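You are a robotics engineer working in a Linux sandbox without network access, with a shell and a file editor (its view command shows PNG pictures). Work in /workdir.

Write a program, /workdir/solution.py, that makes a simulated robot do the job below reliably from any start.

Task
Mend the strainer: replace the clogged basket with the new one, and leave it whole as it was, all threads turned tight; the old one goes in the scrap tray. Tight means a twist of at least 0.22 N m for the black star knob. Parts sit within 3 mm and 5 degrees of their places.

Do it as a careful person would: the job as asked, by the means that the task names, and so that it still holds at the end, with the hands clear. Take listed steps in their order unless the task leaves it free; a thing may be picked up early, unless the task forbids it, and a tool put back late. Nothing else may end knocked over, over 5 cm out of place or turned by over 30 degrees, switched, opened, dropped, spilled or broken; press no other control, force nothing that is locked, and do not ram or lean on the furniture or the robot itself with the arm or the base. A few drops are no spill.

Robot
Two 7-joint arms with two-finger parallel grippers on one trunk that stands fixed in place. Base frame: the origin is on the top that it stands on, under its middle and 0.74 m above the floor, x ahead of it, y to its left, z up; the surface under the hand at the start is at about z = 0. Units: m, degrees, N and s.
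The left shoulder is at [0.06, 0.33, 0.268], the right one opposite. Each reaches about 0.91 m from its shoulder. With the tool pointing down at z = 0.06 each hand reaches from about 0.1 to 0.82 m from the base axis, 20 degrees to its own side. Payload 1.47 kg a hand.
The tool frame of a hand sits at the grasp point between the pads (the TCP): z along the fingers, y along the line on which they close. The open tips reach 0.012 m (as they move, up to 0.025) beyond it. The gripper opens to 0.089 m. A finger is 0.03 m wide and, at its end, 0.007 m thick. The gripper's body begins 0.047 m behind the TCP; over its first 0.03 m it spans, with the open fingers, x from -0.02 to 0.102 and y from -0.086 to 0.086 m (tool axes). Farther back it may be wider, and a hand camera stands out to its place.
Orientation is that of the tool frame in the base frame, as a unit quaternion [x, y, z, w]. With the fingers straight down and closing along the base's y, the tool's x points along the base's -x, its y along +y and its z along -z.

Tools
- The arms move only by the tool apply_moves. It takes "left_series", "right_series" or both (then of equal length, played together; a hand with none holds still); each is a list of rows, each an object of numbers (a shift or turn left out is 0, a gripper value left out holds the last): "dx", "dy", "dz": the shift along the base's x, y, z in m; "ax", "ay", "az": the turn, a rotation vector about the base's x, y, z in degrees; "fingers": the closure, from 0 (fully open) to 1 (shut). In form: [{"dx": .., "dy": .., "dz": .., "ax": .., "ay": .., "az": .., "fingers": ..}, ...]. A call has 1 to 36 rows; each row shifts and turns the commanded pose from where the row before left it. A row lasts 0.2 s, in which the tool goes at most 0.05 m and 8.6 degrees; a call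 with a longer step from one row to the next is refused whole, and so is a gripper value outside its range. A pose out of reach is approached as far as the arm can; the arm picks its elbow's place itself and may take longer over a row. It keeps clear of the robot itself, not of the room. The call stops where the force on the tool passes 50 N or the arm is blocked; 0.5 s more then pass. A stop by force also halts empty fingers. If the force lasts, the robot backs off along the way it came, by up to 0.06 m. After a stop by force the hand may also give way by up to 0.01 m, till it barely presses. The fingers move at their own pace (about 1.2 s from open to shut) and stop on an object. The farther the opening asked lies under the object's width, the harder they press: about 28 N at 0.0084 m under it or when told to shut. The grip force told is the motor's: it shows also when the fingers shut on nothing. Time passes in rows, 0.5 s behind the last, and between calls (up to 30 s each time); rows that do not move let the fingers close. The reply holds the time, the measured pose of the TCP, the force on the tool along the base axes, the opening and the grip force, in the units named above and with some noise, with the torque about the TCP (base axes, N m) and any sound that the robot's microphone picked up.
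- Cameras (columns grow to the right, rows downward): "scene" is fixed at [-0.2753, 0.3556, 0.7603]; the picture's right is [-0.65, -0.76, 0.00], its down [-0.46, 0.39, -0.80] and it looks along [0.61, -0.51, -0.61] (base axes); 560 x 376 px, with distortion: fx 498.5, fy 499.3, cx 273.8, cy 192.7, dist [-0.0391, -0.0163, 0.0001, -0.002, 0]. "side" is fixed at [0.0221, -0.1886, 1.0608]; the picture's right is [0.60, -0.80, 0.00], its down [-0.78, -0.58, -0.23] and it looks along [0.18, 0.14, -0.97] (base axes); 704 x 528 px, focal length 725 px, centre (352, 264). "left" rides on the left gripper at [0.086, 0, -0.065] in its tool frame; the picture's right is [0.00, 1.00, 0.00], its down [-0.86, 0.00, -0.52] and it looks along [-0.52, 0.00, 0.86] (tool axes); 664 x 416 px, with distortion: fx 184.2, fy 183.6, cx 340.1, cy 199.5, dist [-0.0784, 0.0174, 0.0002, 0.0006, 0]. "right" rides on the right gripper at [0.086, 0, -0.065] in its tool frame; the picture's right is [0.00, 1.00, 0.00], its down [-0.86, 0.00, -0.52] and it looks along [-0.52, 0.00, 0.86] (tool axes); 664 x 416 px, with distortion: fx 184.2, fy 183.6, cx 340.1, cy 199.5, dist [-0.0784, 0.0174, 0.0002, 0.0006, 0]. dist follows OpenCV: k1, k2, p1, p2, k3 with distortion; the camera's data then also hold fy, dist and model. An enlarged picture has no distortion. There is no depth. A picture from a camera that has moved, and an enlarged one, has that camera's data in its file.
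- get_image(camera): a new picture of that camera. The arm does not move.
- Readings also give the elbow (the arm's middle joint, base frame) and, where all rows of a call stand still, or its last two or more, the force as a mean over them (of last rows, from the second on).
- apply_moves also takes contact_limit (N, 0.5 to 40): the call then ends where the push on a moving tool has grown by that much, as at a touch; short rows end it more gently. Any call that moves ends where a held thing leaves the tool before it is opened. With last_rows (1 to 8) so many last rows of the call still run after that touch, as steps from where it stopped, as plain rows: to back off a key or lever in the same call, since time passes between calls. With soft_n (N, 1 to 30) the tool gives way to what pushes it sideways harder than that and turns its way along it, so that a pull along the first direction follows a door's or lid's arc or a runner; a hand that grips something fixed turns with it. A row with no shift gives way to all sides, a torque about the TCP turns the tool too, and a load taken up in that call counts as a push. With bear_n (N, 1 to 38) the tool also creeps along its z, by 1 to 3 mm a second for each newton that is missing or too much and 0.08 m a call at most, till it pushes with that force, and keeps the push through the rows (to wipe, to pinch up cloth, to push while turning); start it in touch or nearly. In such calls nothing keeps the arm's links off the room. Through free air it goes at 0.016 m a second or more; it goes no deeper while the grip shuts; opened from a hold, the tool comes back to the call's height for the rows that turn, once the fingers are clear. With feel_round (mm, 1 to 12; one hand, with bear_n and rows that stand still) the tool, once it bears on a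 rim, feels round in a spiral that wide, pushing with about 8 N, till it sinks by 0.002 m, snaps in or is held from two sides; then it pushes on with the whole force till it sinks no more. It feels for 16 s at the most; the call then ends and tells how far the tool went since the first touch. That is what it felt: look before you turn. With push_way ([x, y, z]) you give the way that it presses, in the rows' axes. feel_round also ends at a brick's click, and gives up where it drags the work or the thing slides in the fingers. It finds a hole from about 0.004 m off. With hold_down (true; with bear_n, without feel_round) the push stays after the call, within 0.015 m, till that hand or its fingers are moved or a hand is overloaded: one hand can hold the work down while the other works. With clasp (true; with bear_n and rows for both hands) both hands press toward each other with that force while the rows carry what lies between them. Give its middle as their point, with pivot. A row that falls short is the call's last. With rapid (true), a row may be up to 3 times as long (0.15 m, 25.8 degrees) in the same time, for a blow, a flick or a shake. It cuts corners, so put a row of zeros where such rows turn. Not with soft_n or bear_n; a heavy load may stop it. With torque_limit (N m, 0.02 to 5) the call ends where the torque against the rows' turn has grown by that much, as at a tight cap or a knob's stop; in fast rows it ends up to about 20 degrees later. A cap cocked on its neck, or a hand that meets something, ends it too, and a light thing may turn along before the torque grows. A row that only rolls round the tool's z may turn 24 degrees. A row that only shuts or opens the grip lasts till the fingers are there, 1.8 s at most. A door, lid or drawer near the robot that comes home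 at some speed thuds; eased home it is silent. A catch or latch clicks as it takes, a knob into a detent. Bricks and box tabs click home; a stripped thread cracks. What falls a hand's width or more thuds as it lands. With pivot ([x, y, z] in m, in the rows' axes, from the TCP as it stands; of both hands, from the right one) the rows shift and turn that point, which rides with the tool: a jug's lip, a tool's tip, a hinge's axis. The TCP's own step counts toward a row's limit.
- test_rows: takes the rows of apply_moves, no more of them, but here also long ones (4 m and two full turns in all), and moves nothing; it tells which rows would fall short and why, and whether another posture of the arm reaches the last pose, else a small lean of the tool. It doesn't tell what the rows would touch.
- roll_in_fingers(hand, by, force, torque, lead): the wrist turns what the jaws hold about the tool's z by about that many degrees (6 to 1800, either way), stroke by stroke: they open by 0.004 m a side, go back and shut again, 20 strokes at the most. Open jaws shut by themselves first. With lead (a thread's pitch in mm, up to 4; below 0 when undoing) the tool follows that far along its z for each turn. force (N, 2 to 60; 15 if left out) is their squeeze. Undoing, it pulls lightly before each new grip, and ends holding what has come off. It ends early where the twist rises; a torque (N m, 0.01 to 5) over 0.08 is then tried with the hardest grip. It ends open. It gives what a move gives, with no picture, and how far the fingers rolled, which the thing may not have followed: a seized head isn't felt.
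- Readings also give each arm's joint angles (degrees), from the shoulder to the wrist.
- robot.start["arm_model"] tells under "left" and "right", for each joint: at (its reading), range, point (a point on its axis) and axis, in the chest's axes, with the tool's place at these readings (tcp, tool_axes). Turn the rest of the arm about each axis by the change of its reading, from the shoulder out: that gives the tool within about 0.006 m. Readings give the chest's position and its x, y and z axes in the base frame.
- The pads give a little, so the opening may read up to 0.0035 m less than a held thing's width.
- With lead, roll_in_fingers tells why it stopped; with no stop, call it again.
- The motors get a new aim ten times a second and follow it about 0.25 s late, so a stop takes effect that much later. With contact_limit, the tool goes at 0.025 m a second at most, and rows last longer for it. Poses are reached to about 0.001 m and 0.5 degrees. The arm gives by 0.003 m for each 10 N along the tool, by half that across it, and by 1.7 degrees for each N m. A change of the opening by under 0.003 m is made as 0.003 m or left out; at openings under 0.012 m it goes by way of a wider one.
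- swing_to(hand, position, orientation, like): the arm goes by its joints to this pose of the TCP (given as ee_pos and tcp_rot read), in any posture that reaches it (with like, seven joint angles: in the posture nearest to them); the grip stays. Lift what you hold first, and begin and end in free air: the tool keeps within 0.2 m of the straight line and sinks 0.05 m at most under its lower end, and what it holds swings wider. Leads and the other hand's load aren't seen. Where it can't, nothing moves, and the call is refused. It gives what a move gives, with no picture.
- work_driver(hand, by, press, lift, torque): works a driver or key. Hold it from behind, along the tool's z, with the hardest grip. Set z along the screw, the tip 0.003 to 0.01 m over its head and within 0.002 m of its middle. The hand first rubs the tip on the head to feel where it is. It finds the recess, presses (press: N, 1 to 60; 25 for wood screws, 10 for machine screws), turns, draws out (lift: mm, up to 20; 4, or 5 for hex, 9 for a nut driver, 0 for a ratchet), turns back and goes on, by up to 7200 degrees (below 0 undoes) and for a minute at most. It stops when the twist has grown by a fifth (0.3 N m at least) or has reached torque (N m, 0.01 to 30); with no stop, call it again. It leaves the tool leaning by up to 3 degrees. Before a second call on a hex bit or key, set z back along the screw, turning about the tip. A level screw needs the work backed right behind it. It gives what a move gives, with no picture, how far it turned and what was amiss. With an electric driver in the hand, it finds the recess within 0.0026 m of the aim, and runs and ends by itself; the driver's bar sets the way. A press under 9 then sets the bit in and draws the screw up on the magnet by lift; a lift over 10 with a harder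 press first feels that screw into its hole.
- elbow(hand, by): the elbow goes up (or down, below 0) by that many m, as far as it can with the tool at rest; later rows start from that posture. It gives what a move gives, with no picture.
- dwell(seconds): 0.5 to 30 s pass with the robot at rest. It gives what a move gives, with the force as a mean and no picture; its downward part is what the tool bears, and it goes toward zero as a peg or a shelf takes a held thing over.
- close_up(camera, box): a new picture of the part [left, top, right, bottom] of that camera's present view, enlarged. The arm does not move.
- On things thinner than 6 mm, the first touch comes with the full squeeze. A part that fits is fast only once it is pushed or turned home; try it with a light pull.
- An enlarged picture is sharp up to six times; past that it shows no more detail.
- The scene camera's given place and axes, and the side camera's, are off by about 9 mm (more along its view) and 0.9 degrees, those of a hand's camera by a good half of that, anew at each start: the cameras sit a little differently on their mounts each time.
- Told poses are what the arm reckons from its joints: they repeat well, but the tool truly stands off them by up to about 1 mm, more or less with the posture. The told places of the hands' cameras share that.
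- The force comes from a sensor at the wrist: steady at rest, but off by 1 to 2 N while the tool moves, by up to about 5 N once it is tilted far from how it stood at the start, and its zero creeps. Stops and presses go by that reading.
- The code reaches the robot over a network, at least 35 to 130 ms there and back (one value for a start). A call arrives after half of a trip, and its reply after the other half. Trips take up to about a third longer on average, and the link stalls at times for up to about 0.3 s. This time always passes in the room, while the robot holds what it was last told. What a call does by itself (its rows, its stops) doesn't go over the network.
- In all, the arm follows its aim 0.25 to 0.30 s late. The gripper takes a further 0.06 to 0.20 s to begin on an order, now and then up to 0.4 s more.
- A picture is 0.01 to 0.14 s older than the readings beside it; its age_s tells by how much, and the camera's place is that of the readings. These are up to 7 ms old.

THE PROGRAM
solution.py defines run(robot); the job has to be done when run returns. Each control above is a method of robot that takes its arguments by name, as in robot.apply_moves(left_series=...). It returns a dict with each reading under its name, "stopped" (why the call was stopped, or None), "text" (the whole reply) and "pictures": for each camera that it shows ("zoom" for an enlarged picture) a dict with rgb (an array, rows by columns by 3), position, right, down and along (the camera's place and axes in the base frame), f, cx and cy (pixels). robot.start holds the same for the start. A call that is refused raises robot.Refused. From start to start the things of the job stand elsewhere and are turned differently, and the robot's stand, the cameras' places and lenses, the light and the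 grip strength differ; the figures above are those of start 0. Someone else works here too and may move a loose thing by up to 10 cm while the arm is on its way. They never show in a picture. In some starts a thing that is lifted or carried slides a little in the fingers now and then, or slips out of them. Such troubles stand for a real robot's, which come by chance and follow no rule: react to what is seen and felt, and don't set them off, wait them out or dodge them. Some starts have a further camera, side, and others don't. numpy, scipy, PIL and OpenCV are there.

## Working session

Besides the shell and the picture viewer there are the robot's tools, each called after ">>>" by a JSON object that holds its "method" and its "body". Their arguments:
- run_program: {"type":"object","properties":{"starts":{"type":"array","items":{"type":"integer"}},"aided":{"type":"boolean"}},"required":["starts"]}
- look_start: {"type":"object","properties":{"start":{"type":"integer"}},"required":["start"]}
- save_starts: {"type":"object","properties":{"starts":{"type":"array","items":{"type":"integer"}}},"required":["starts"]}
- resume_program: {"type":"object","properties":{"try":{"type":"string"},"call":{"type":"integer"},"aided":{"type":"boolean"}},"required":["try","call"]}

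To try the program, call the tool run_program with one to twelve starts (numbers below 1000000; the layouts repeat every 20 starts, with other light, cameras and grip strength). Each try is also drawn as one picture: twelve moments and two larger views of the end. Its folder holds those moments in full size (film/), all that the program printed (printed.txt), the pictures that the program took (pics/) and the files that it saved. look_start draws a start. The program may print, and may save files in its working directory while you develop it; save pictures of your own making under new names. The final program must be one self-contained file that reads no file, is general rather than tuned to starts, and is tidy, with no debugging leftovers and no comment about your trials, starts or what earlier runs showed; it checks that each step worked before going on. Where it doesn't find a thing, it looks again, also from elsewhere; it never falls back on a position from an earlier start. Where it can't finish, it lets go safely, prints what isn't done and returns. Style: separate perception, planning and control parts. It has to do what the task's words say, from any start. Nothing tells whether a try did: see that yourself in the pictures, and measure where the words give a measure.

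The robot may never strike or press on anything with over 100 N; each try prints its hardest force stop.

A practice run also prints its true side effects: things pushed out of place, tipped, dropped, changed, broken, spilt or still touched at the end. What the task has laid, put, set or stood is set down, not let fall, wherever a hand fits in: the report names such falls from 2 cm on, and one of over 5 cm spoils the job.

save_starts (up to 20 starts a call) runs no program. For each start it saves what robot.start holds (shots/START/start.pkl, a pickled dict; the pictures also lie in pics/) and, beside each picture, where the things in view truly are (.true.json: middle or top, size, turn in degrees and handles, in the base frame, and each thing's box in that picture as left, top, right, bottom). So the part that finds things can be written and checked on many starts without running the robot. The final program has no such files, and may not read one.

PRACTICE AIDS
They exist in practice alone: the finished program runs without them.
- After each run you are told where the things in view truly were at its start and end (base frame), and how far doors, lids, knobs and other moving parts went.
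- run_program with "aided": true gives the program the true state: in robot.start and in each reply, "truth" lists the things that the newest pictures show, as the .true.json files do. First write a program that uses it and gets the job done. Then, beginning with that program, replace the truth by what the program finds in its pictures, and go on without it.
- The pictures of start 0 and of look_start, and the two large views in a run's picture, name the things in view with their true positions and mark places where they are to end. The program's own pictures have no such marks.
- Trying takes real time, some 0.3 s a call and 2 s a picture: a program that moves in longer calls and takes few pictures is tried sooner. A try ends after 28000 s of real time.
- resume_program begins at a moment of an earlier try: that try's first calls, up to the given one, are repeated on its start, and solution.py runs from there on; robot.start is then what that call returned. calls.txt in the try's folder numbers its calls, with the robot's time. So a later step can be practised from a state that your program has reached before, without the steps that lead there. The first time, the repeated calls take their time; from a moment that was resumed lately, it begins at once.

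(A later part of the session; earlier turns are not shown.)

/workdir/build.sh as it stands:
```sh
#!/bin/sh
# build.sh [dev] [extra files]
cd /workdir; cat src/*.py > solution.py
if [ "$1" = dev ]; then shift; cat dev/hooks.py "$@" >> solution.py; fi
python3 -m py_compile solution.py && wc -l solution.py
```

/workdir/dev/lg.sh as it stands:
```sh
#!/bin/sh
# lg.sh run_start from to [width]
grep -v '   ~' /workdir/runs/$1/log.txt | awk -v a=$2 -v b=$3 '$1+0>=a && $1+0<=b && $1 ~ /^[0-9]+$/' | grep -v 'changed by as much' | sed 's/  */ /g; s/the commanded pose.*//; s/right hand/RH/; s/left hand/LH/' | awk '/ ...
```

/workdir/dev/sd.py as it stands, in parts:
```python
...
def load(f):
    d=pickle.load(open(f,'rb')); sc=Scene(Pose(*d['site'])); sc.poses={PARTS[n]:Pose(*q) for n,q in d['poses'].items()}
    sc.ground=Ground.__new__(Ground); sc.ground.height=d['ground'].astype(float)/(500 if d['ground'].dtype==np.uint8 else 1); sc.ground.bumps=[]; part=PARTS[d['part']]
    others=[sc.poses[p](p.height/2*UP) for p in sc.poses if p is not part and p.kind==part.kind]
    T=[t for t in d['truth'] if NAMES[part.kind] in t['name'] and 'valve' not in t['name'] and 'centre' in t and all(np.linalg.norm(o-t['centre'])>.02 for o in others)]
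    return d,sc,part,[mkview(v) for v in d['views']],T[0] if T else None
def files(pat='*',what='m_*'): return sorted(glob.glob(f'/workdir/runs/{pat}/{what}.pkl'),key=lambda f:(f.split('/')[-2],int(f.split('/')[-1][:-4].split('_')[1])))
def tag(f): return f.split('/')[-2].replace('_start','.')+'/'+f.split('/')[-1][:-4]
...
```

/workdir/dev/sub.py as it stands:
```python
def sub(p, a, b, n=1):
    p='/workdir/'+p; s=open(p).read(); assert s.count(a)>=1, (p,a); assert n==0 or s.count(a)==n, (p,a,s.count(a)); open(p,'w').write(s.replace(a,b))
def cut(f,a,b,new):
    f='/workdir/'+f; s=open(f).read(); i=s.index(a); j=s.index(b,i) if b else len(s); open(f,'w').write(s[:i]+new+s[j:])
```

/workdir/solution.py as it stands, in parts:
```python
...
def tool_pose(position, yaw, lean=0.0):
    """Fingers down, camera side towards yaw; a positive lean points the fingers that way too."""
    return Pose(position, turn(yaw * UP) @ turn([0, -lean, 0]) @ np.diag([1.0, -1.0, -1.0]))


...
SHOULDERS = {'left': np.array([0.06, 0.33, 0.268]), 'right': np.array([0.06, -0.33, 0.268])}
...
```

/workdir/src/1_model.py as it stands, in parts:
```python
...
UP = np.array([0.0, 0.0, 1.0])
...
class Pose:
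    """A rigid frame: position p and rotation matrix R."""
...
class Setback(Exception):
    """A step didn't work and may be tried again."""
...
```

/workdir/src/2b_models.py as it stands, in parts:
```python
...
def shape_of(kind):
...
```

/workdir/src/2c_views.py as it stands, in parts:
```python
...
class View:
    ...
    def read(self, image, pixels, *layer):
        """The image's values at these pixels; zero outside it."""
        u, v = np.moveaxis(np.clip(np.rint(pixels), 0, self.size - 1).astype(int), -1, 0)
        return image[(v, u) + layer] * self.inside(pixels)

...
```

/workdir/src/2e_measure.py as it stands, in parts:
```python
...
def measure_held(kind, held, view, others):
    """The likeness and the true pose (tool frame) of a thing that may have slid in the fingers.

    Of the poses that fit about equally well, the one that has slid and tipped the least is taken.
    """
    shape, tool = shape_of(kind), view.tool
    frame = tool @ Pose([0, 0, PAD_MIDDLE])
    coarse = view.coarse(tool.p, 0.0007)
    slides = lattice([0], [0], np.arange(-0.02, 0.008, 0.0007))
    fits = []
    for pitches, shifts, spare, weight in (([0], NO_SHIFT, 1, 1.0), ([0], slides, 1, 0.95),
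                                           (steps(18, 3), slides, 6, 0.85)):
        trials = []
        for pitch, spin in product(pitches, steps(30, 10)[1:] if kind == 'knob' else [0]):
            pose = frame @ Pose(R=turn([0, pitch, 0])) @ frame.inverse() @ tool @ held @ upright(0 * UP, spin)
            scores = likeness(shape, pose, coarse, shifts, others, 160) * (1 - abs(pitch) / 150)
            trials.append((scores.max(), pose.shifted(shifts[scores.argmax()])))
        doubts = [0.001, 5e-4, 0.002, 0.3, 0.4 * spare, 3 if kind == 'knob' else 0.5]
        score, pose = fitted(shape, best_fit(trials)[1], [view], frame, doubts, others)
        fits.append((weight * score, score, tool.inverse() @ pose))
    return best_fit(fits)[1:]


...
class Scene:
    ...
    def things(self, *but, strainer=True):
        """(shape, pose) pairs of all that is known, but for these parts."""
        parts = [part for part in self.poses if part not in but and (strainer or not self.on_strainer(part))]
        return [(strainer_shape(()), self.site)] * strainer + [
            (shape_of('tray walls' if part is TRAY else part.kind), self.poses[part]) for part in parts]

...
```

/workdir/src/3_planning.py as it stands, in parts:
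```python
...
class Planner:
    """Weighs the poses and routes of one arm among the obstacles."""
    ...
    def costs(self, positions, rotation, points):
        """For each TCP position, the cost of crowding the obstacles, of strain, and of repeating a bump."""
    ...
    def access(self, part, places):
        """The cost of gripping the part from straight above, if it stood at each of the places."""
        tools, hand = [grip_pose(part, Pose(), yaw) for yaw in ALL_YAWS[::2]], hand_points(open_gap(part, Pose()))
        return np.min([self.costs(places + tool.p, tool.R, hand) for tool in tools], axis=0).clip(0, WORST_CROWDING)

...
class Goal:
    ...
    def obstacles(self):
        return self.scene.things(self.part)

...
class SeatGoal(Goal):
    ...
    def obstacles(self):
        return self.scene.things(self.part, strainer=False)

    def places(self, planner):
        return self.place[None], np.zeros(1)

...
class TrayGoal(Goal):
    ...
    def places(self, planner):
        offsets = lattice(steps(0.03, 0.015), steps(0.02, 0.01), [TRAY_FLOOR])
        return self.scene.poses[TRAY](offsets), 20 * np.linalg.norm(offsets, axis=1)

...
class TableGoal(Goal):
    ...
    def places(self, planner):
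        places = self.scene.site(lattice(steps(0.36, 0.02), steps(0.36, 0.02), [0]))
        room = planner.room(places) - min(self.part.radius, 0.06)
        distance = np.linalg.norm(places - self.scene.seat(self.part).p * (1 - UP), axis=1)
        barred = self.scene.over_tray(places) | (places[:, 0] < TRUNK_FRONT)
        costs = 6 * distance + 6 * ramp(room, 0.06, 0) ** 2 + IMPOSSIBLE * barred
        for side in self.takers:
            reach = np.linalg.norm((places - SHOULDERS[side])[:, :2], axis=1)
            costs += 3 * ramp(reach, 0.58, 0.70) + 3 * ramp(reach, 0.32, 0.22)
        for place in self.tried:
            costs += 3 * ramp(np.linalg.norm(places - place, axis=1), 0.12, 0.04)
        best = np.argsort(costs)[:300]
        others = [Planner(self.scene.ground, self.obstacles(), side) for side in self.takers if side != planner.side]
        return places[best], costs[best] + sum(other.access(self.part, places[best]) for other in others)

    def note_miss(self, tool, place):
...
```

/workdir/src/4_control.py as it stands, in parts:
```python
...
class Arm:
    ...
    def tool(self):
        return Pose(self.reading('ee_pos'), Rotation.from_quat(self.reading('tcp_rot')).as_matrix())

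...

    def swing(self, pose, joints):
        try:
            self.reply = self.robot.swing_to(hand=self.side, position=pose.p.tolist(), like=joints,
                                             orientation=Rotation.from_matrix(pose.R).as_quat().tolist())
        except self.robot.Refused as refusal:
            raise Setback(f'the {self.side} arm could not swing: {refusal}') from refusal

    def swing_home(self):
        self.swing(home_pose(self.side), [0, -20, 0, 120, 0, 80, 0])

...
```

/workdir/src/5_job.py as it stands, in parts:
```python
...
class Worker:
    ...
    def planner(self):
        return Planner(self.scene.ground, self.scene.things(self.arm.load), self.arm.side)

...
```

```bash
cd /workdir && dev/lg.sh 030_start623 296 560 160 | grep -v ' cand \| grips ' | head -110
```

```text
 296 481.1 at right [ 0.2039 -0.2341 0.1188] yaw 30 lean -30 cost 3.3 j 5 3 75 e -0
 297 481.1 rest new basket 0.62 [ 0.1987 -0.24 -0.0001] yaw 0 tilt 0 err [-0.3 1. -0.1] ttilt 0
 301 484.6 at right [ 0.2033 -0.2368 0.1187] yaw 30 lean -30 cost 3.3 j 5 3 75 e -0
 302 488.2 felt False dz -0.1 [-0.8 0.5 0. ]
 303 488.2 rest new basket 0.53 [ 0.1973 -0.2417 -0.0001] yaw 0 tilt 0 err [-1.7 -0.7 -0.1] ttilt 0
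 304 489.9 gap 0.0461
 304 489.9 set_down SeatGoal
 304 489.9 at right [ 0.2035 -0.2369 0.0623] yaw 30 lean -30 NONE j 6 2 62 e -0
 304 489.9 set_down TableGoal
 306 493.1 . apply_moves stopped in row 13 (RH): the held thing left the tool; 
 306 493.1 !! Lost the new basket was not where it should be
 311 498.5 search new basket
 315 502.2 at right [ 0.2802 -0.1357 0.3001] yaw 41 lean -0 cost 1.4 j 6 4 80 e -0
 316 502.2 new [[0.257, -0.179], [-0.138, 0.267]] truth [([0.267, -0.173, 0.036], 0)]
 320 508.3 at right [ 0.297 -0.1799 0.3008] yaw -33 lean 0 cost 1.1 j 15 10 82 e -1
 325 514.9 at right [ 0.2971 -0.1798 0.299 ] yaw 107 lean 0 cost 1.1 j -11 -7 81 e -0
 326 514.9 identify new basket 2s 0.50 [ 0.2663 -0.1703 0. ] yaw 0 tilt 0 err [-0.7 2.7 0. ] ttilt 0
 330 521.7 at right [ 0.3061 -0.1694 0.2996] yaw 38 lean -0 cost 1.0 j 2 1 79 e -0
 331 521.7 hollow 0.106 facing 0.93
 331 521.7 fetch new basket SeatGoal
 335 528.0 at right [ 0.2709 -0.1747 0.2171] yaw -46 lean -30 cost 3.9 j 1 26 80 e -0
 336 528.0 rest new basket 0.70 [ 0.2664 -0.1714 0.0001] yaw 0 tilt 0 err [-0.6 1.6 0.1] ttilt 0
 340 531.7 at right [ 0.2704 -0.1755 0.187 ] yaw -45 lean -30 cost 3.9 j 1 27 75 e -0
 341 538.7 felt False dz -0.4 [-1.1 0.4 0.2]
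 342 538.7 rest new basket 0.51 [ 0.265 -0.1707 0.0002] yaw -0 tilt 0 err [-2. 2.3 0.2] ttilt 0
 343 541.0 gap 0.0448
 343 541.0 set_down SeatGoal
 343 541.0 at right [ 0.271 -0.1756 0.062 ] yaw -45 lean -30 NONE j 2 36 50 e 0
 343 541.0 set_down TableGoal
 348 551.7 at right [0.1883 0.1892 0.0862] yaw -15 lean -30 cost 2.4 j 26 23 51 e -0
 349 551.7 held new basket 0.56 moved [0.1 0.1 1.5] lean -29.9 err [-3.9 0.4 0.1] ttilt 1
 353 555.1 at right [0.1897 0.1894 0.0883] yaw -15 lean -30 cost 2.4 j 26 23 52 e -0
 354 557.6 felt True dz 4.5 [-0.9 0.1 0.7]
 354 557.6 let_go new basket
 357 560.7 at right [0.1892 0.19 0.1192] yaw -15 lean -30 cost 0.0 j 26 23 55 e -0
 358 560.7 rest new basket 0.59 [0.1825 0.1927 0. ] yaw -14 tilt 0 err [-1.5 0.7 0. ] ttilt 0
 358 560.7 fetch new basket SeatGoal
 362 564.3 at right [0.1849 0.1917 0.1178] yaw -15 lean -15 cost 5.9 j 22 9 51 e -0
 363 564.3 rest new basket 0.59 [0.1833 0.1927 0.0001] yaw -13 tilt 0 err [-0.7 0.7 0.1] ttilt 0
 367 567.8 at right [0.1867 0.1922 0.1185] yaw -15 lean -15 cost 5.9 j 22 9 51 e -0
 368 571.2 felt False dz -0.7 [-0.8 0.4 0. ]
 369 571.2 rest new basket 0.62 [0.1823 0.1924 0.0001] yaw -13 tilt 0 err [-1.7 0.4 0.1] ttilt 0
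 370 573.4 gap 0.0444
 370 573.4 set_down SeatGoal
 370 573.4 at right [0.1867 0.1924 0.0636] yaw -15 lean -15 NONE j 21 8 43 e -0
 370 573.4 set_down TableGoal
 374 588.9 at right [ 0.561 -0.352 0.0887] yaw -15 lean -15 cost 2.6 j -3 5 64 e -0
 375 588.9 held new basket 0.55 moved [ 1.5 -0.3 6.2] lean -14.7 err [-2.1 1.3 -0.2] ttilt 1
 377 590.7 at right [ 0.5609 -0.3521 0.095 ] yaw -15 lean -15 cost 2.6 j -3 5 65 e -0
 378 591.8 felt True dz 29.1 [-0.6 0.2 0.4]
 379 591.8 held new basket 0.24 moved [-7.5 -0.3 20.5] lean -2.1 err [-6.2 3. 6.3] ttilt 0
 379 591.8 !! Setback the new basket would not go down into its place
 382 595.1 set_down SeatGoal
 382 595.1 at right [ 0.5619 -0.3519 0.1449] yaw -15 lean -14 NONE j -3 4 72 e -0
 382 595.1 set_down TableGoal
 385 604.1 . apply_moves stopped in row 3 (RH): the held thing left the tool; 
 385 604.1 !! Lost the new basket was not where it should be
 390 609.6 search new basket
 394 613.0 at right [ 0.2597 -0.0491 0.2991] yaw -15 lean -0 cost 0.1 j 25 12 78 e -1
 399 619.7 at right [ 0.2589 -0.0484 0.3002] yaw 125 lean 0 cost 0.1 j 4 2 76 e -0
 400 619.7 seated new basket 0.25 [ 0.2694 -0.0525 0.0285] yaw 89 tilt 2 err [169.3 185.7 28.4] ttilt 0
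 404 625.2 at right [ 0.2283 -0.0545 0.2996] yaw 58 lean -0 cost 0.0 j 16 9 78 e -0
 405 625.2 new [[0.106, -0.229], [-0.138, 0.259]] truth [([0.101, -0.238, 0.036], 0)]
 409 631.0 at right [ 0.2259 -0.108 0.2996] yaw -4 lean 0 cost 4.4 j 21 14 83 e -1
 414 637.6 at right [ 0.2262 -0.1079 0.2992] yaw 135 lean -0 cost 4.4 j -4 -3 80 e -0
 415 637.6 identify new basket 2s 0.64 [ 0.0986 -0.2352 -0. ] yaw 2 tilt 0 err [-2.4 2.8 -0. ] ttilt 0
 418 643.5 at right [ 0.1787 -0.075 0.2997] yaw 68 lean -0 cost 4.5 j 14 9 81 e -1
 419 643.5 hollow 0.032 facing 0.74
 419 643.5 fetch new basket SeatGoal
   [3 short: the arm would meet the robot's body]
 425 652.9 at right [ 0.0987 -0.2266 0.1228] yaw -90 lean 45 cost 8.4 j 60 15 88 e -5
 426 652.9 rest new basket 0.53 [ 0.1003 -0.2368 0.0001] yaw 2 tilt 0 err [-0.7 1.2 0.1] ttilt 0
 429 656.1 at right [ 0.1004 -0.2261 0.1169] yaw -90 lean 60 cost 7.7 j 78 -1 90 e -0
 430 657.3 . apply_moves | RH out of reach, approached as far as the arm can: row 3 (row 3: the arm would meet the robot's body; short by 0.004 m and 0.0 degree
 430 657.3 !! Halted a pose was out of reach
 434 661.4 fetch new basket SeatGoal
   [15 short: the arm would meet the robot's body]
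 453 666.5 at right [ 0.098 -0.2289 0.1189] yaw -75 lean 45 cost 10.0 j 59 13 85 e -5
 454 666.5 rest new basket 0.54 [ 0.1005 -0.2369 0.0002] yaw 2 tilt 0 err [-0.5 1.1 0.2] ttilt 0
   [1 short: the arm would meet the robot's body]
 459 670.7 at right [ 0.1012 -0.2262 0.1172] yaw -90 lean 60 cost 7.7 j 67 -4 90 e -0
 460 671.9 . apply_moves | RH out of reach, approached as far as the arm can: row 3 (row 3: the arm would meet the robot's body; short by 0.003 m and 0.0 degree
 460 671.9 !! Halted a pose was out of reach
 464 676.0 fetch new basket SeatGoal
   [21 short: the arm would meet the robot's body]
 487 680.2 at right [ 0.1007 -0.2286 0.1188] yaw -90 lean 45 cost 12.1 j 54 12 86 e -3
 488 680.2 rest new basket 0.54 [ 0.1003 -0.2367 0.0003] yaw 2 tilt 0 err [-0.7 1.3 0.3] ttilt 0
   [15 short: joint 7 at its end (1 is at the shoulder)]
 507 684.9 at right [ 0.0978 -0.2298 0.1199] yaw -75 lean 44 cost 10.0 j 55 11 85 e -4
 508 688.5 felt False dz -0.2 [ 0.2 -0.4 -0.7]
 509 688.5 rest new basket 0.55 [ 0.1002 -0.2372 0.0003] yaw 3 tilt 0 err [-0.8 0.8 0.3] ttilt 0
 510 690.6 gap 0.0452
 510 690.6 set_down SeatGoal
 510 690.6 at right [ 0.0978 -0.2278 0.0609] yaw -75 lean 45 NONE j 69 9 69 e -2
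 510 690.6 set_down TableGoal
 515 704.6 at right [ 0.1283 -0.0642 0.1077] yaw -165 lean 46 cost 3.6 j -100 16 72 e -1
 516 704.6 held new basket 0.58 moved [0.9 0.8 0.7] lean 45.3 err [-1.5 0.8 0.3] ttilt 0
 520 708.0 at right [ 0.1297 -0.0646 0.1087] yaw -165 lean 45 cost 3.6 j -100 16 72 e -1
 521 711.6 felt True dz 4.3 [-1.4 0.5 0.9]
 521 711.6 let_go new basket
 526 716.3 at right [ 0.1286 -0.066 0.1188] yaw -165 lean 45 cost 0.0 j -92 9 72 e -2
 527 716.3 rest new basket 0.58 [ 0.1196 -0.0676 0.0003] yaw -165 tilt 0 err [-0.4 1.4 0.3] ttilt 0
 527 716.3 fetch new basket SeatGoal
 532 727.0 at right [ 0.1187 -0.0679 0.1162] yaw -60 lean 0 cost 3.8 j 32 24 49 e -1
 533 727.0 rest new basket 0.64 [ 0.1203 -0.0681 0.0003] yaw -164 tilt 0 err [0.3 0.9 0.3] ttilt 0
 535 728.9 at right [ 0.1202 -0.0679 0.1159] yaw -60 lean -0 cost 3.8 j 32 24 49 e -1
 536 732.1 felt False dz -0.9 [-0.1 0.2 0.2]
 537 732.1 rest new basket 0.56 [ 0.1202 -0.0685 0.0003] yaw -163 tilt 0 err [0.2 0.5 0.3] ttilt 0
 538 734.2 gap 0.0461
 538 734.2 set_down SeatGoal
```

```bash
cd /workdir && grep -l REFUSED runs/02[1-9]_*/log.txt runs/030_*/log.txt | while read f; do grep REFUSED $f | sed 's/  */ /g' | sed "s#^#${f:5:12} #" | cut -c1-150 | head -4; done; sed -n 1,16p runs/030_start635/calls.txt | cut -c1-260
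```

```text
021_start302  5 7.1 REFUSED swing_to it found no way there; nothing moved
021_start312  345 529.8 REFUSED swing_to it found no way there; nothing moved
026_start549  996 1306.4 REFUSED swing_to it found no way there; nothing moved
028_start572  550 753.9 REFUSED swing_to it found no way there; nothing moved
029_start590  5 7.4 REFUSED swing_to it found no way there; nothing moved
030_start623  5 7.1 REFUSED swing_to it found no way there; nothing moved
030_start635  5 7.0 REFUSED swing_to it found no way there; nothing moved
1 3.5 s swing_to
2 7.0 s swing_to
3 7.0 s get_image
4 7.1 s get_image
5 15.3 s apply_moves
6 16.5 s apply_moves
7 17.3 s apply_moves
8 18.0 s apply_moves
9 18.9 s swing_to
10 19.8 s swing_to
11 19.8 s get_image
12 19.9 s get_image
13 32.2 s swing_to
14 32.3 s test_rows
15 35.5 s apply_moves
16 36.2 s apply_moves
```

```bash
cd /workdir && grep ' main' runs/030_start635/log.txt | head -1; cat src/*.py > solution.py && cat >> solution.py <<'EOF'

def run(robot):
    for side in ('left',):
        pose = tool_pose(SHOULDERS[side] + [0.111, 0, 0.897], 0, 155)
        print(robot.start[side + '_joint angles'])
        for k in range(5):
            try:
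                r = robot.swing_to(hand=side, position=pose.p.tolist(), like=[0, -10, 0, 35, 0, 0, 0], orientation=Rotation.from_matrix(pose.R).as_quat().tolist())
                print(k, 'ok', r['clock'], r[side + '_joint angles']); break
            except robot.Refused as e:
                print(k, e)
EOF
```

```text
   4    7.0    main right
```

>>> {"method": "resume_program", "body": {"try": "030_start635", "call": 4}}

```text
start 635: the program ran to its end; ended at 10 s after 2 calls; force stops 0; side effects: none; picture: runs/031_start635/film.png
truly, at the start (base frame, m): new basket middle [0.399, -0.278, 0.036], turned -68.0 degrees; bell cover middle [0.26, -0.05, 0.098], turned -90.0 degrees; yellow clamp bar middle [0.26, -0.05, 0.158], turned -90.0 degrees; black star knob middle [0.26, 0.014, 0.175], turned -90.0 degrees; black star knob middle [0.26, -0.114, 0.175], turned -90.0 degrees; scrap tray top [0.28, -0.39, 0.004], turned -90.0 degrees; leaflet middle [0.505, 0.064, 0.133], turned -73.0 degrees; scrap tray middle [0.28, -0.39, 0.02], turned -90.0 degrees
truly, at the end (base frame, m): new basket middle [0.399, -0.278, 0.036], turned -68.0 degrees; bell cover middle [0.26, -0.05, 0.098], turned -90.0 degrees; yellow clamp bar middle [0.26, -0.05, 0.158], turned -90.0 degrees; black star knob middle [0.26, 0.014, 0.175], turned -90.0 degrees; black star knob middle [0.26, -0.114, 0.175], turned -90.0 degrees; scrap tray top [0.28, -0.39, 0.004], turned -90.0 degrees; scrap tray middle [0.28, -0.39, 0.02], turned -90.0 degrees
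[1.5, -36.0, 3.1, 116.8, 1.9, 99.2, 4.3]
0 it found no way there; nothing moved
1 ok 9.8 [-2.1, -9.9, 1.8, 34.7, 3.1, 0.3, -2.8]
```

```bash
cd /workdir && python3 - <<'EOF'
exec(open('/workdir/dev/sub.py').read())
sub('src/4_control.py','''    def swing(self, pose, joints):
        try:
            self.reply = self.robot.swing_to(hand=self.side, position=pose.p.tolist(), like=joints,
                                             orientation=Rotation.from_matrix(pose.R).as_quat().tolist())
        except self.robot.Refused as refusal:
            raise Setback(f'the {self.side} arm could not swing: {refusal}') from refusal
''','''    def swing(self, pose, joints):
        """Goes by the joints; if the robot finds no way, it is asked again."""
        for _ in range(4):
            with suppress(self.robot.Refused):
                self.reply = self.robot.swing_to(hand=self.side, position=pose.p.tolist(), like=joints,
                                                 orientation=Rotation.from_matrix(pose.R).as_quat().tolist())
                return
        raise Setback(f'the {self.side} arm found no way to swing')
''')
sub('src/2e_measure.py','np.arange(-0.02, 0.008, 0.0007)','np.arange(-min(shape.reach, 0.03), 0.008, 0.0007)')
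sub('src/3_planning.py','''        others = [Planner(self.scene.ground, self.obstacles(), side) for side in self.takers if side != planner.side]
        return places[best], costs[best] + sum(other.access(self.part, places[best]) for other in others)
''','''        takers = [Planner(self.scene.ground, self.obstacles(), side) for side in self.takers]
        return places[best], costs[best] + sum(taker.access(self.part, places[best]) for taker in takers)
''')
EOF
cat > dev/t1.py <<'EOF'
exec(open('/workdir/dev/sd.py').read())
print({k:round(shape_of(k).reach,3) for k in ('knob','bar','bell','plug','new basket')})
for f in files('0[23]*','m_*_held'):
    if '024_' in f or '01' in f.split('/')[-2][:2]: continue
    try: d,sc,part,V,T=load(f)
    except Exception as e: continue
    held=Pose(*d['pose'])
    s,h=measure_held(part.kind,held,V[0],sc.things(part))
    c=(V[0].tool@h)(part.height/2*UP)
    print(tag(f),part.kind,round(s,2),((h.p-held.p)*1000).round(1),'err',((c-T['centre'])*1000).round(1) if T else None)
EOF
OMP_NUM_THREADS=1 timeout 500 python3 dev/t1.py | tail -40
```

```text
{'knob': np.float64(0.021), 'bar': np.float64(0.085), 'bell': np.float64(0.065), 'plug': np.float64(0.025), 'new basket': np.float64(0.043)}
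022.401/m_339_held plug 0.33 [ 0.2 -0.3  0.5] err [-0.6 -0.5 -0.1]
023.506/m_383_held knob 0.26 [-3.7 -0.1  1.6] err [-0.4 -0.1 -4.5]
023.506/m_1000_held new basket 0.18 [-0.3 -0.1  0.4] err [-83.   92.   25.3]
023.510/m_484_held new basket 0.22 [-1.2 -0.7 -0. ] err [111.7 358.3  37.5]
023.513/m_1149_held knob 0.29 [-2.4 -0.2  1.6] err [ 0.1  0.6 -2.7]
029.580/m_557_held knob 0.31 [ 0.6  0.  -0.5] err [-0.8  0.5 -1.8]
030.623/m_379_held new basket 0.54 [ 6.4 -0.2 25.6] err [-1.9  1.8 -1.2]
```

```bash
cd /workdir && ./build.sh dev
```

```text
2282 solution.py
```

>>> {"method": "run_program", "body": {"starts": [640,641,642,643,645,646,648,649,650,651,656,659], "aided": true}}

```text
start 640: the program ran to its end; ended at 995 s after 591 calls; force stops 0; side effects: none; picture: runs/032_start640/film.png
truly, at the start (base frame, m): new basket middle [0.293, 0.031, 0.036], turned 72.0 degrees; bell cover middle [0.148, 0.007, 0.098], turned -45.0 degrees; yellow clamp bar middle [0.148, 0.007, 0.158], turned -45.0 degrees; black star knob middle [0.103, 0.052, 0.175], turned -45.0 degrees; black star knob middle [0.194, -0.038, 0.175], turned -45.0 degrees; scrap tray top [0.403, -0.219, 0.004], turned -45.0 degrees; leaflet middle [0.417, 0.198, 0.133], turned -63.0 degrees; scrap tray middle [0.403, -0.219, 0.02], turned -45.0 degrees
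truly, at the end (base frame, m): new basket middle [0.148, 0.006, 0.066], turned 87.0 degrees; bell cover middle [0.148, 0.008, 0.098], turned -46.0 degrees; yellow clamp bar middle [0.148, 0.008, 0.158], turned -46.0 degrees; black star knob middle [0.103, 0.052, 0.175], turned 94.0 degrees; black star knob middle [0.194, -0.038, 0.175], turned 175.0 degrees; clogged basket middle [0.404, -0.219, 0.04], turned -44.0 degrees; scrap tray top [0.403, -0.219, 0.004], turned -45.0 degrees; scrap tray middle [0.403, -0.219, 0.02], turned -45.0 degrees
The strainer is mended, and the clogged basket is in the scrap tray.

start 641: the program ran to its end; ended at 1083 s after 706 calls; force stops 0; side effects: none; picture: runs/032_start641/film.png
truly, at the start (base frame, m): new basket middle [0.151, -0.197, 0.036], turned 54.0 degrees; bell cover middle [0.26, -0.15, 0.098], turned -90.0 degrees; yellow clamp bar middle [0.26, -0.15, 0.158], turned -90.0 degrees; black star knob middle [0.26, -0.086, 0.175], turned -90.0 degrees; black star knob middle [0.26, -0.214, 0.175], turned -90.0 degrees; scrap tray top [0.28, -0.49, 0.004], turned -90.0 degrees; leaflet middle [0.513, -0.054, 0.133], turned -92.0 degrees; scrap tray middle [0.28, -0.49, 0.02], turned -90.0 degrees
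truly, at the end (base frame, m): new basket middle [0.26, -0.151, 0.066], turned 9.0 degrees; bell cover middle [0.261, -0.15, 0.098], turned -90.0 degrees; yellow clamp bar middle [0.26, -0.151, 0.158], turned -90.0 degrees; black star knob middle [0.26, -0.086, 0.175], turned 124.0 degrees; black star knob middle [0.26, -0.214, 0.175], turned -2.0 degrees; clogged basket middle [0.3, -0.505, 0.04], turned 0.0 degrees; scrap tray top [0.28, -0.49, 0.004], turned -90.0 degrees
The strainer is mended, and the clogged basket is in the scrap tray.

start 642: the program ran to its end; ended at 871 s after 559 calls; force stops 0; side effects: none; picture: runs/032_start642/film.png
truly, at the start (base frame, m): new basket middle [0.218, -0.002, 0.036], turned -47.0 degrees; bell cover middle [0.31, -0.1, 0.098], turned -90.0 degrees; yellow clamp bar middle [0.31, -0.1, 0.158], turned -90.0 degrees; black star knob middle [0.31, -0.036, 0.175], turned -90.0 degrees; black star knob middle [0.31, -0.164, 0.175], turned -90.0 degrees; scrap tray top [0.33, -0.44, 0.004], turned -90.0 degrees; leaflet middle [0.583, -0.138, 0.133], turned -82.0 degrees; scrap tray middle [0.33, -0.44, 0.02], turned -90.0 degrees
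truly, at the end (base frame, m): new basket middle [0.311, -0.099, 0.066], turned -121.0 degrees; bell cover middle [0.31, -0.099, 0.098], turned -89.0 degrees; yellow clamp bar middle [0.309, -0.1, 0.158], turned -90.0 degrees; black star knob middle [0.31, -0.036, 0.175], turned 122.0 degrees; black star knob middle [0.31, -0.164, 0.175], turned 123.0 degrees; clogged basket middle [0.331, -0.44, 0.04], turned -90.0 degrees; scrap tray top [0.33, -0.44, 0.004], turned -90.0 degrees; scrap tray middle [0.33, -0.44, 0.02], turned -90.0 degrees; leaflet middle [0.583, -0.138, 0.133], turned -82.0 degrees
The strainer is mended, and the clogged basket is in the scrap tray.

start 643: the program ran to its end; ended at 1018 s after 707 calls; force stops 0; side effects: none; picture: runs/032_start643/film.png
truly, at the start (base frame, m): new basket middle [0.199, -0.241, 0.036], turned -33.0 degrees; bell cover middle [0.26, -0.05, 0.098], turned -90.0 degrees; yellow clamp bar middle [0.26, -0.05, 0.158], turned -90.0 degrees; black star knob middle [0.26, 0.014, 0.175], turned -90.0 degrees; black star knob middle [0.26, -0.114, 0.175], turned -90.0 degrees; scrap tray top [0.28, -0.39, 0.004], turned -90.0 degrees; leaflet middle [0.502, -0.025, 0.133], turned -79.0 degrees; scrap tray middle [0.28, -0.39, 0.02], turned -90.0 degrees
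truly, at the end (base frame, m): new basket middle [0.261, -0.049, 0.066], turned -18.0 degrees; bell cover middle [0.26, -0.049, 0.098], turned -90.0 degrees; yellow clamp bar middle [0.26, -0.05, 0.158], turned -91.0 degrees; black star knob middle [0.26, 0.014, 0.175], turned 122.0 degrees; black star knob middle [0.26, -0.114, 0.175], turned 125.0 degrees; clogged basket middle [0.282, -0.392, 0.04], turned -120.0 degrees; scrap tray top [0.28, -0.39, 0.004], turned -90.0 degrees; scrap tray middle [0.28, -0.39, 0.02], turned -90.0 degrees
The strainer is mended, and the clogged basket is in the scrap tray.

start 645: the program ran to its end; ended at 622 s after 466 calls; force stops 0; side effects: none; picture: runs/032_start645/film.png
truly, at the start (base frame, m): new basket middle [0.244, 0.096, 0.036], turned 46.0 degrees; bell cover middle [0.361, 0.205, 0.098], turned -135.0 degrees; yellow clamp bar middle [0.361, 0.205, 0.158], turned -135.0 degrees; black star knob middle [0.406, 0.25, 0.175], turned -135.0 degrees; black star knob middle [0.315, 0.16, 0.175], turned -135.0 degrees; scrap tray top [0.134, -0.05, 0.004], turned -135.0 degrees; leaflet middle [0.563, 0.019, 0.133], turned -127.0 degrees
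truly, at the end (base frame, m): new basket middle [0.327, 0.301, 0.036], turned 60.0 degrees; magnet plug middle [0.603, 0.36, 0.018], turned -135.0 degrees; bell cover middle [0.39, 0.375, 0.054], turned -74.0 degrees; yellow clamp bar middle [0.546, 0.445, 0.006], turned -135.0 degrees; black star knob middle [0.502, 0.317, 0.011], turned 69.0 degrees; black star knob middle [0.317, 0.02, 0.011], turned 143.0 degrees; clogged basket middle [0.132, -0.05, 0.04], turned -135.0 degrees; scrap tray top [0.134, -0.05, 0.004], turned -135.0 degrees
Stopped: the left arm found no way to swing. Not done: put the new basket in its place; put the magnet plug in its place; put the bell cover in its place; put the clamp bar in its place; put the first knob in its place; put the second knob in its place; tighten the first knob; tighten the second knob.

start 646: the program ran to its end; ended at 1002 s after 633 calls; force stops 0; side effects: none; picture: runs/032_start646/film.png
truly, at the start (base frame, m): new basket middle [0.31, 0.041, 0.036], turned -107.0 degrees; bell cover middle [0.148, 0.007, 0.098], turned -45.0 degrees; yellow clamp bar middle [0.148, 0.007, 0.158], turned -45.0 degrees; black star knob middle [0.103, 0.052, 0.175], turned -45.0 degrees; black star knob middle [0.194, -0.038, 0.175], turned -45.0 degrees; scrap tray top [0.366, -0.137, 0.004], turned 115.0 degrees; leaflet middle [0.347, 0.332, 0.133], turned -47.0 degrees; scrap tray middle [0.366, -0.137, 0.02], turned 115.0 degrees
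truly, at the end (base frame, m): new basket middle [0.148, 0.007, 0.066], turned -106.0 degrees; bell cover middle [0.148, 0.007, 0.098], turned -45.0 degrees; yellow clamp bar middle [0.148, 0.008, 0.158], turned -45.0 degrees; black star knob middle [0.103, 0.052, 0.175], turned 47.0 degrees; black star knob middle [0.194, -0.038, 0.175], turned 167.0 degrees; clogged basket middle [0.365, -0.138, 0.04], turned -45.0 degrees; scrap tray top [0.366, -0.137, 0.004], turned 115.0 degrees; scrap tray middle [0.366, -0.137, 0.02], turned 115.0 degrees
The strainer is mended, and the clogged basket is in the scrap tray.

start 648: the program ran to its end; ended at 910 s after 563 calls; force stops 0; side effects: none; picture: runs/032_start648/film.png
truly, at the start (base frame, m): new basket middle [0.314, -0.295, 0.036], turned 113.0 degrees; bell cover middle [0.31, -0.1, 0.098], turned -90.0 degrees; yellow clamp bar middle [0.31, -0.1, 0.158], turned -90.0 degrees; black star knob middle [0.31, -0.036, 0.175], turned -90.0 degrees; black star knob middle [0.31, -0.164, 0.175], turned -90.0 degrees; scrap tray top [0.33, -0.44, 0.004], turned -90.0 degrees
truly, at the end (base frame, m): new basket middle [0.31, -0.099, 0.066], turned 113.0 degrees; bell cover middle [0.31, -0.1, 0.098], turned -90.0 degrees; yellow clamp bar middle [0.31, -0.099, 0.158], turned -90.0 degrees; black star knob middle [0.31, -0.036, 0.175], turned 120.0 degrees; black star knob middle [0.31, -0.164, 0.175], turned 127.0 degrees; clogged basket middle [0.331, -0.44, 0.04], turned -90.0 degrees; scrap tray top [0.33, -0.44, 0.004], turned -90.0 degrees; scrap tray middle [0.33, -0.44, 0.02], turned -90.0 degrees
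The strainer is mended, and the clogged basket is in the scrap tray.

start 649: the program ran to its end; ended at 1155 s after 745 calls; force stops 0; side effects: none; picture: runs/032_start649/film.png
truly, at the start (base frame, m): new basket middle [0.004, -0.223, 0.036], turned 40.0 degrees; bell cover middle [0.21, -0.1, 0.098], turned -90.0 degrees; yellow clamp bar middle [0.21, -0.1, 0.158], turned -90.0 degrees; black star knob middle [0.21, -0.036, 0.175], turned -90.0 degrees; black star knob middle [0.21, -0.164, 0.175], turned -90.0 degrees; scrap tray top [0.26, -0.338, 0.004], turned -23.0 degrees; scrap tray middle [0.26, -0.338, 0.02], turned -23.0 degrees; leaflet middle [0.535, -0.109, 0.133], turned -100.0 degrees
truly, at the end (base frame, m): new basket middle [0.21, -0.101, 0.066], turned 76.0 degrees; magnet plug middle [0.21, -0.101, 0.106], turned -90.0 degrees; bell cover middle [0.211, -0.1, 0.098], turned -90.0 degrees; yellow clamp bar middle [0.21, -0.1, 0.158], turned -90.0 degrees; black star knob middle [0.21, -0.036, 0.175], turned 123.0 degrees; black star knob middle [0.21, -0.164, 0.175], turned 126.0 degrees; clogged basket middle [0.296, -0.332, 0.04], turned -45.0 degrees; scrap tray top [0.26, -0.338, 0.004], turned -23.0 degrees
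The strainer is mended, and the clogged basket is in the scrap tray.

start 650: the program ran to its end; ended at 882 s after 591 calls; force stops 0; side effects: none; picture: runs/032_start650/film.png
truly, at the start (base frame, m): new basket middle [0.483, -0.104, 0.036], turned 118.0 degrees; bell cover middle [0.5, 0.01, 0.098], turned 0.0 degrees; yellow clamp bar middle [0.5, 0.01, 0.158], turned 0.0 degrees; black star knob middle [0.436, 0.01, 0.175], turned 0.0 degrees; black star knob middle [0.564, 0.01, 0.175], turned 0.0 degrees; scrap tray top [0.701, 0.071, 0.004], turned -139.0 degrees
truly, at the end (base frame, m): new basket middle [0.5, 0.01, 0.066], turned 118.0 degrees; magnet plug middle [0.5, 0.01, 0.106], turned 103.0 degrees; bell cover middle [0.499, 0.009, 0.098], turned 0.0 degrees; yellow clamp bar middle [0.5, 0.009, 0.158], turned 0.0 degrees; black star knob middle [0.436, 0.01, 0.175], turned -152.0 degrees; black star knob middle [0.564, 0.01, 0.175], turned -146.0 degrees; clogged basket middle [0.694, 0.079, 0.04], turned 0.0 degrees; scrap tray top [0.701, 0.071, 0.004], turned -139.0 degrees; leaflet middle [0.551, 0.354, 0.133], turned -2.0 degrees
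The strainer is mended, and the clogged basket is in the scrap tray.

start 651: the program ran to its end; ended at 851 s after 554 calls; force stops 0; side effects: none; picture: runs/032_start651/film.png
truly, at the start (base frame, m): new basket middle [0.665, -0.04, 0.036], turned 168.0 degrees; bell cover middle [0.5, -0.01, 0.098], turned 180.0 degrees; yellow clamp bar middle [0.5, -0.01, 0.158], turned 180.0 degrees; black star knob middle [0.564, -0.01, 0.175], turned -180.0 degrees; black star knob middle [0.436, -0.01, 0.175], turned -180.0 degrees; scrap tray top [0.16, -0.03, 0.004], turned 180.0 degrees; leaflet middle [0.634, -0.212, 0.133], turned -179.0 degrees
truly, at the end (base frame, m): new basket middle [0.5, -0.009, 0.066], turned 138.0 degrees; bell cover middle [0.5, -0.01, 0.098], turned 180.0 degrees; yellow clamp bar middle [0.5, -0.009, 0.158], turned 180.0 degrees; black star knob middle [0.564, -0.01, 0.175], turned 32.0 degrees; black star knob middle [0.436, -0.01, 0.175], turned 34.0 degrees; clogged basket middle [0.159, -0.029, 0.04], turned 75.0 degrees; scrap tray top [0.16, -0.03, 0.004], turned -180.0 degrees
The strainer is mended, and the clogged basket is in the scrap tray.

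start 656: the program ran to its end; ended at 934 s after 563 calls; force stops 0; side effects: none; picture: runs/032_start656/film.png
truly, at the start (base frame, m): new basket middle [0.355, -0.307, 0.036], turned -128.0 degrees; bell cover middle [0.31, -0.1, 0.098], turned -90.0 degrees; yellow clamp bar middle [0.31, -0.1, 0.158], turned -90.0 degrees; black star knob middle [0.31, -0.036, 0.175], turned -90.0 degrees; black star knob middle [0.31, -0.164, 0.175], turned -90.0 degrees; scrap tray top [0.33, -0.44, 0.004], turned -90.0 degrees; leaflet middle [0.545, 0.016, 0.133], turned -102.0 degrees; scrap tray middle [0.33, -0.44, 0.02], turned -90.0 degrees
truly, at the end (base frame, m): new basket middle [0.311, -0.099, 0.066], turned -128.0 degrees; bell cover middle [0.31, -0.1, 0.098], turned -90.0 degrees; yellow clamp bar middle [0.311, -0.099, 0.158], turned -90.0 degrees; black star knob middle [0.31, -0.036, 0.175], turned 122.0 degrees; black star knob middle [0.31, -0.164, 0.175], turned 127.0 degrees; clogged basket middle [0.332, -0.439, 0.04], turned -90.0 degrees; scrap tray top [0.33, -0.44, 0.004], turned -90.0 degrees; scrap tray middle [0.33, -0.44, 0.02], turned -90.0 degrees
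The strainer is mended, and the clogged basket is in the scrap tray.

start 659: the program ran to its end; ended at 1060 s after 739 calls; force stops 0; side effects: none; picture: runs/032_start659/film.png
truly, at the start (base frame, m): new basket middle [0.301, -0.028, 0.036], turned -168.0 degrees; bell cover middle [0.361, 0.205, 0.098], turned -135.0 degrees; yellow clamp bar middle [0.361, 0.205, 0.158], turned -135.0 degrees; black star knob middle [0.406, 0.25, 0.175], turned -135.0 degrees; black star knob middle [0.315, 0.16, 0.175], turned -135.0 degrees; scrap tray top [0.134, -0.05, 0.004], turned -135.0 degrees; red-plugged valve body middle [0.399, 0.506, 0.027], turned -122.0 degrees; leaflet middle [0.669, 0.021, 0.133], turned -121.0 degrees
truly, at the end (base frame, m): new basket middle [0.533, 0.235, 0.036], turned 56.0 degrees; magnet plug middle [0.389, 0.374, 0.018], turned -75.0 degrees; bell cover middle [0.404, 0.05, 0.054], turned -165.0 degrees; yellow clamp bar middle [0.544, 0.446, 0.006], turned -150.0 degrees; black star knob middle [0.501, 0.318, 0.011], turned 69.0 degrees; black star knob middle [0.245, 0.063, 0.011], turned -112.0 degrees; clogged basket middle [0.376, 0.202, 0.072], turned -117.0 degrees; scrap tray top [0.134, -0.05, 0.004], turned -135.0 degrees
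Stopped: the new basket would not go down into its place. Not done: put the new basket in its place; put the magnet plug in its place; put the bell cover in its place; put the clamp bar in its place; put the first knob in its place; put the second knob in its place; tighten the first knob; tighten the second knob.
```

```bash
cd /workdir; dev/lg.sh 032_start645 0 2000 160 | awk '/put_on new basket/{f=1} f' | grep -v ' cand ' | head -60
```

```text
 285 468.1 put_on new basket
 285 468.1 fetch new basket SeatGoal
 285 468.1 grips left 0.1s [(0.2, -105, 0), (0.2, -120, 0), (0.2, -135, 0)]
 289 474.1 at left [0.2427 0.0983 0.1158] yaw -105 lean -0 cost 0.2 j 126 -39 54 e -4
 290 474.1 rest new basket 0.71 [0.2434 0.0956 0.0001] yaw -1 tilt 0 err [-0.6 -0.4 0.1] ttilt 0
 290 474.1 grips left 0.1s [(0.2, -105, 0), (0.2, -120, 0), (0.2, -135, 0)]
 294 477.6 at left [0.2435 0.0958 0.1157] yaw -105 lean -0 cost 0.2 j 126 -39 54 e -4
 295 480.9 felt False dz -0.4 [-0.3 -0.4 -0.2]
 296 480.9 rest new basket 0.68 [0.2434 0.0957 0.0002] yaw -1 tilt 0 err [-0.6 -0.3 0.2] ttilt 0
 297 483.0 gap 0.046
 297 483.0 set_down SeatGoal
 299 488.4 at left [0.3591 0.2036 0.2209] yaw -90 lean -0 cost 0.1 j 127 -40 80 e -8
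 300 488.4 held new basket 0.59 moved [-0.5 0.4 0.5] lean 0.1 err [-0.4 -0. 0. ] ttilt 0
 300 488.4 go_home
 303 492.9 at left [0.3591 0.2036 0.4202] yaw -90 lean -0 cost 0.0 j 140 -28 106 e -5
 304 492.9 REFUSED swing_to it found no way there; nothing moved
 305 492.9 REFUSED swing_to it found no way there; nothing moved
 306 492.9 REFUSED swing_to it found no way there; nothing moved
 307 492.9 REFUSED swing_to it found no way there; nothing moved
 307 492.9 !! Setback the left arm found no way to swing
 309 495.5 set_down SeatGoal
 313 500.7 at left [0.3589 0.2031 0.2202] yaw -90 lean -0 cost 0.1 j 127 -40 80 e -8
 314 500.7 held new basket 0.59 moved [-0.4 -0.1 -0.4] lean 0.1 err [-0.5 -0.1 -0.3] ttilt 0
 314 500.7 go_home
 318 506.0 at left [0.3584 0.2035 0.4204] yaw -90 lean -1 cost 0.0 j 140 -28 106 e -5
 319 506.0 REFUSED swing_to it found no way there; nothing moved
 320 506.0 REFUSED swing_to it found no way there; nothing moved
 321 506.0 REFUSED swing_to it found no way there; nothing moved
 322 506.0 REFUSED swing_to it found no way there; nothing moved
 322 506.0 !! Setback the left arm found no way to swing
 325 509.5 set_down SeatGoal
 329 515.2 at left [0.3584 0.2033 0.1954] yaw -90 lean 0 cost 0.1 j 124 -44 76 e -9
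 330 515.2 held new basket 0.61 moved [-0.1 -0.2 -0.2] lean 0.1 err [-0.7 -0. 0.1] ttilt 0
 330 515.2 go_home
 334 520.9 at left [0.3587 0.203 0.4196] yaw -90 lean 0 cost 0.0 j 139 -28 106 e -5
 335 520.9 REFUSED swing_to it found no way there; nothing moved
 336 520.9 REFUSED swing_to it found no way there; nothing moved
 337 520.9 REFUSED swing_to it found no way there; nothing moved
 338 520.9 REFUSED swing_to it found no way there; nothing moved
 338 520.9 !! Setback the left arm found no way to swing
 339 522.8 set_down SeatGoal
 339 522.8 go_home
 343 526.0 at left [0.344 0.2513 0.4205] yaw -90 lean 0 cost 0.0 j 143 -30 110 e -6
 344 526.0 REFUSED swing_to it found no way there; nothing moved
 345 526.0 REFUSED swing_to it found no way there; nothing moved
 346 526.0 REFUSED swing_to it found no way there; nothing moved
 347 526.0 REFUSED swing_to it found no way there; nothing moved
 347 526.0 !! Setback the left arm found no way to swing
 350 529.5 set_down SeatGoal
 350 529.5 go_home
 354 532.7 at left [0.3292 0.2995 0.4203] yaw -90 lean 0 cost 0.0 j 146 -31 115 e -7
 355 532.7 REFUSED swing_to it found no way there; nothing moved
 356 532.7 REFUSED swing_to it found no way there; nothing moved
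 357 532.7 REFUSED swing_to it found no way there; nothing moved
 358 532.7 REFUSED swing_to it found no way there; nothing moved
 358 532.7 !! Setback the left arm found no way to swing
 361 536.2 set_down SeatGoal
 361 536.2 go_home
 365 539.6 at left [0.3437 0.2523 0.4203] yaw -90 lean 0 cost 0.0 j 143 -30 110 e -6
 366 539.6 REFUSED swing_to it found no way there; nothing moved
```

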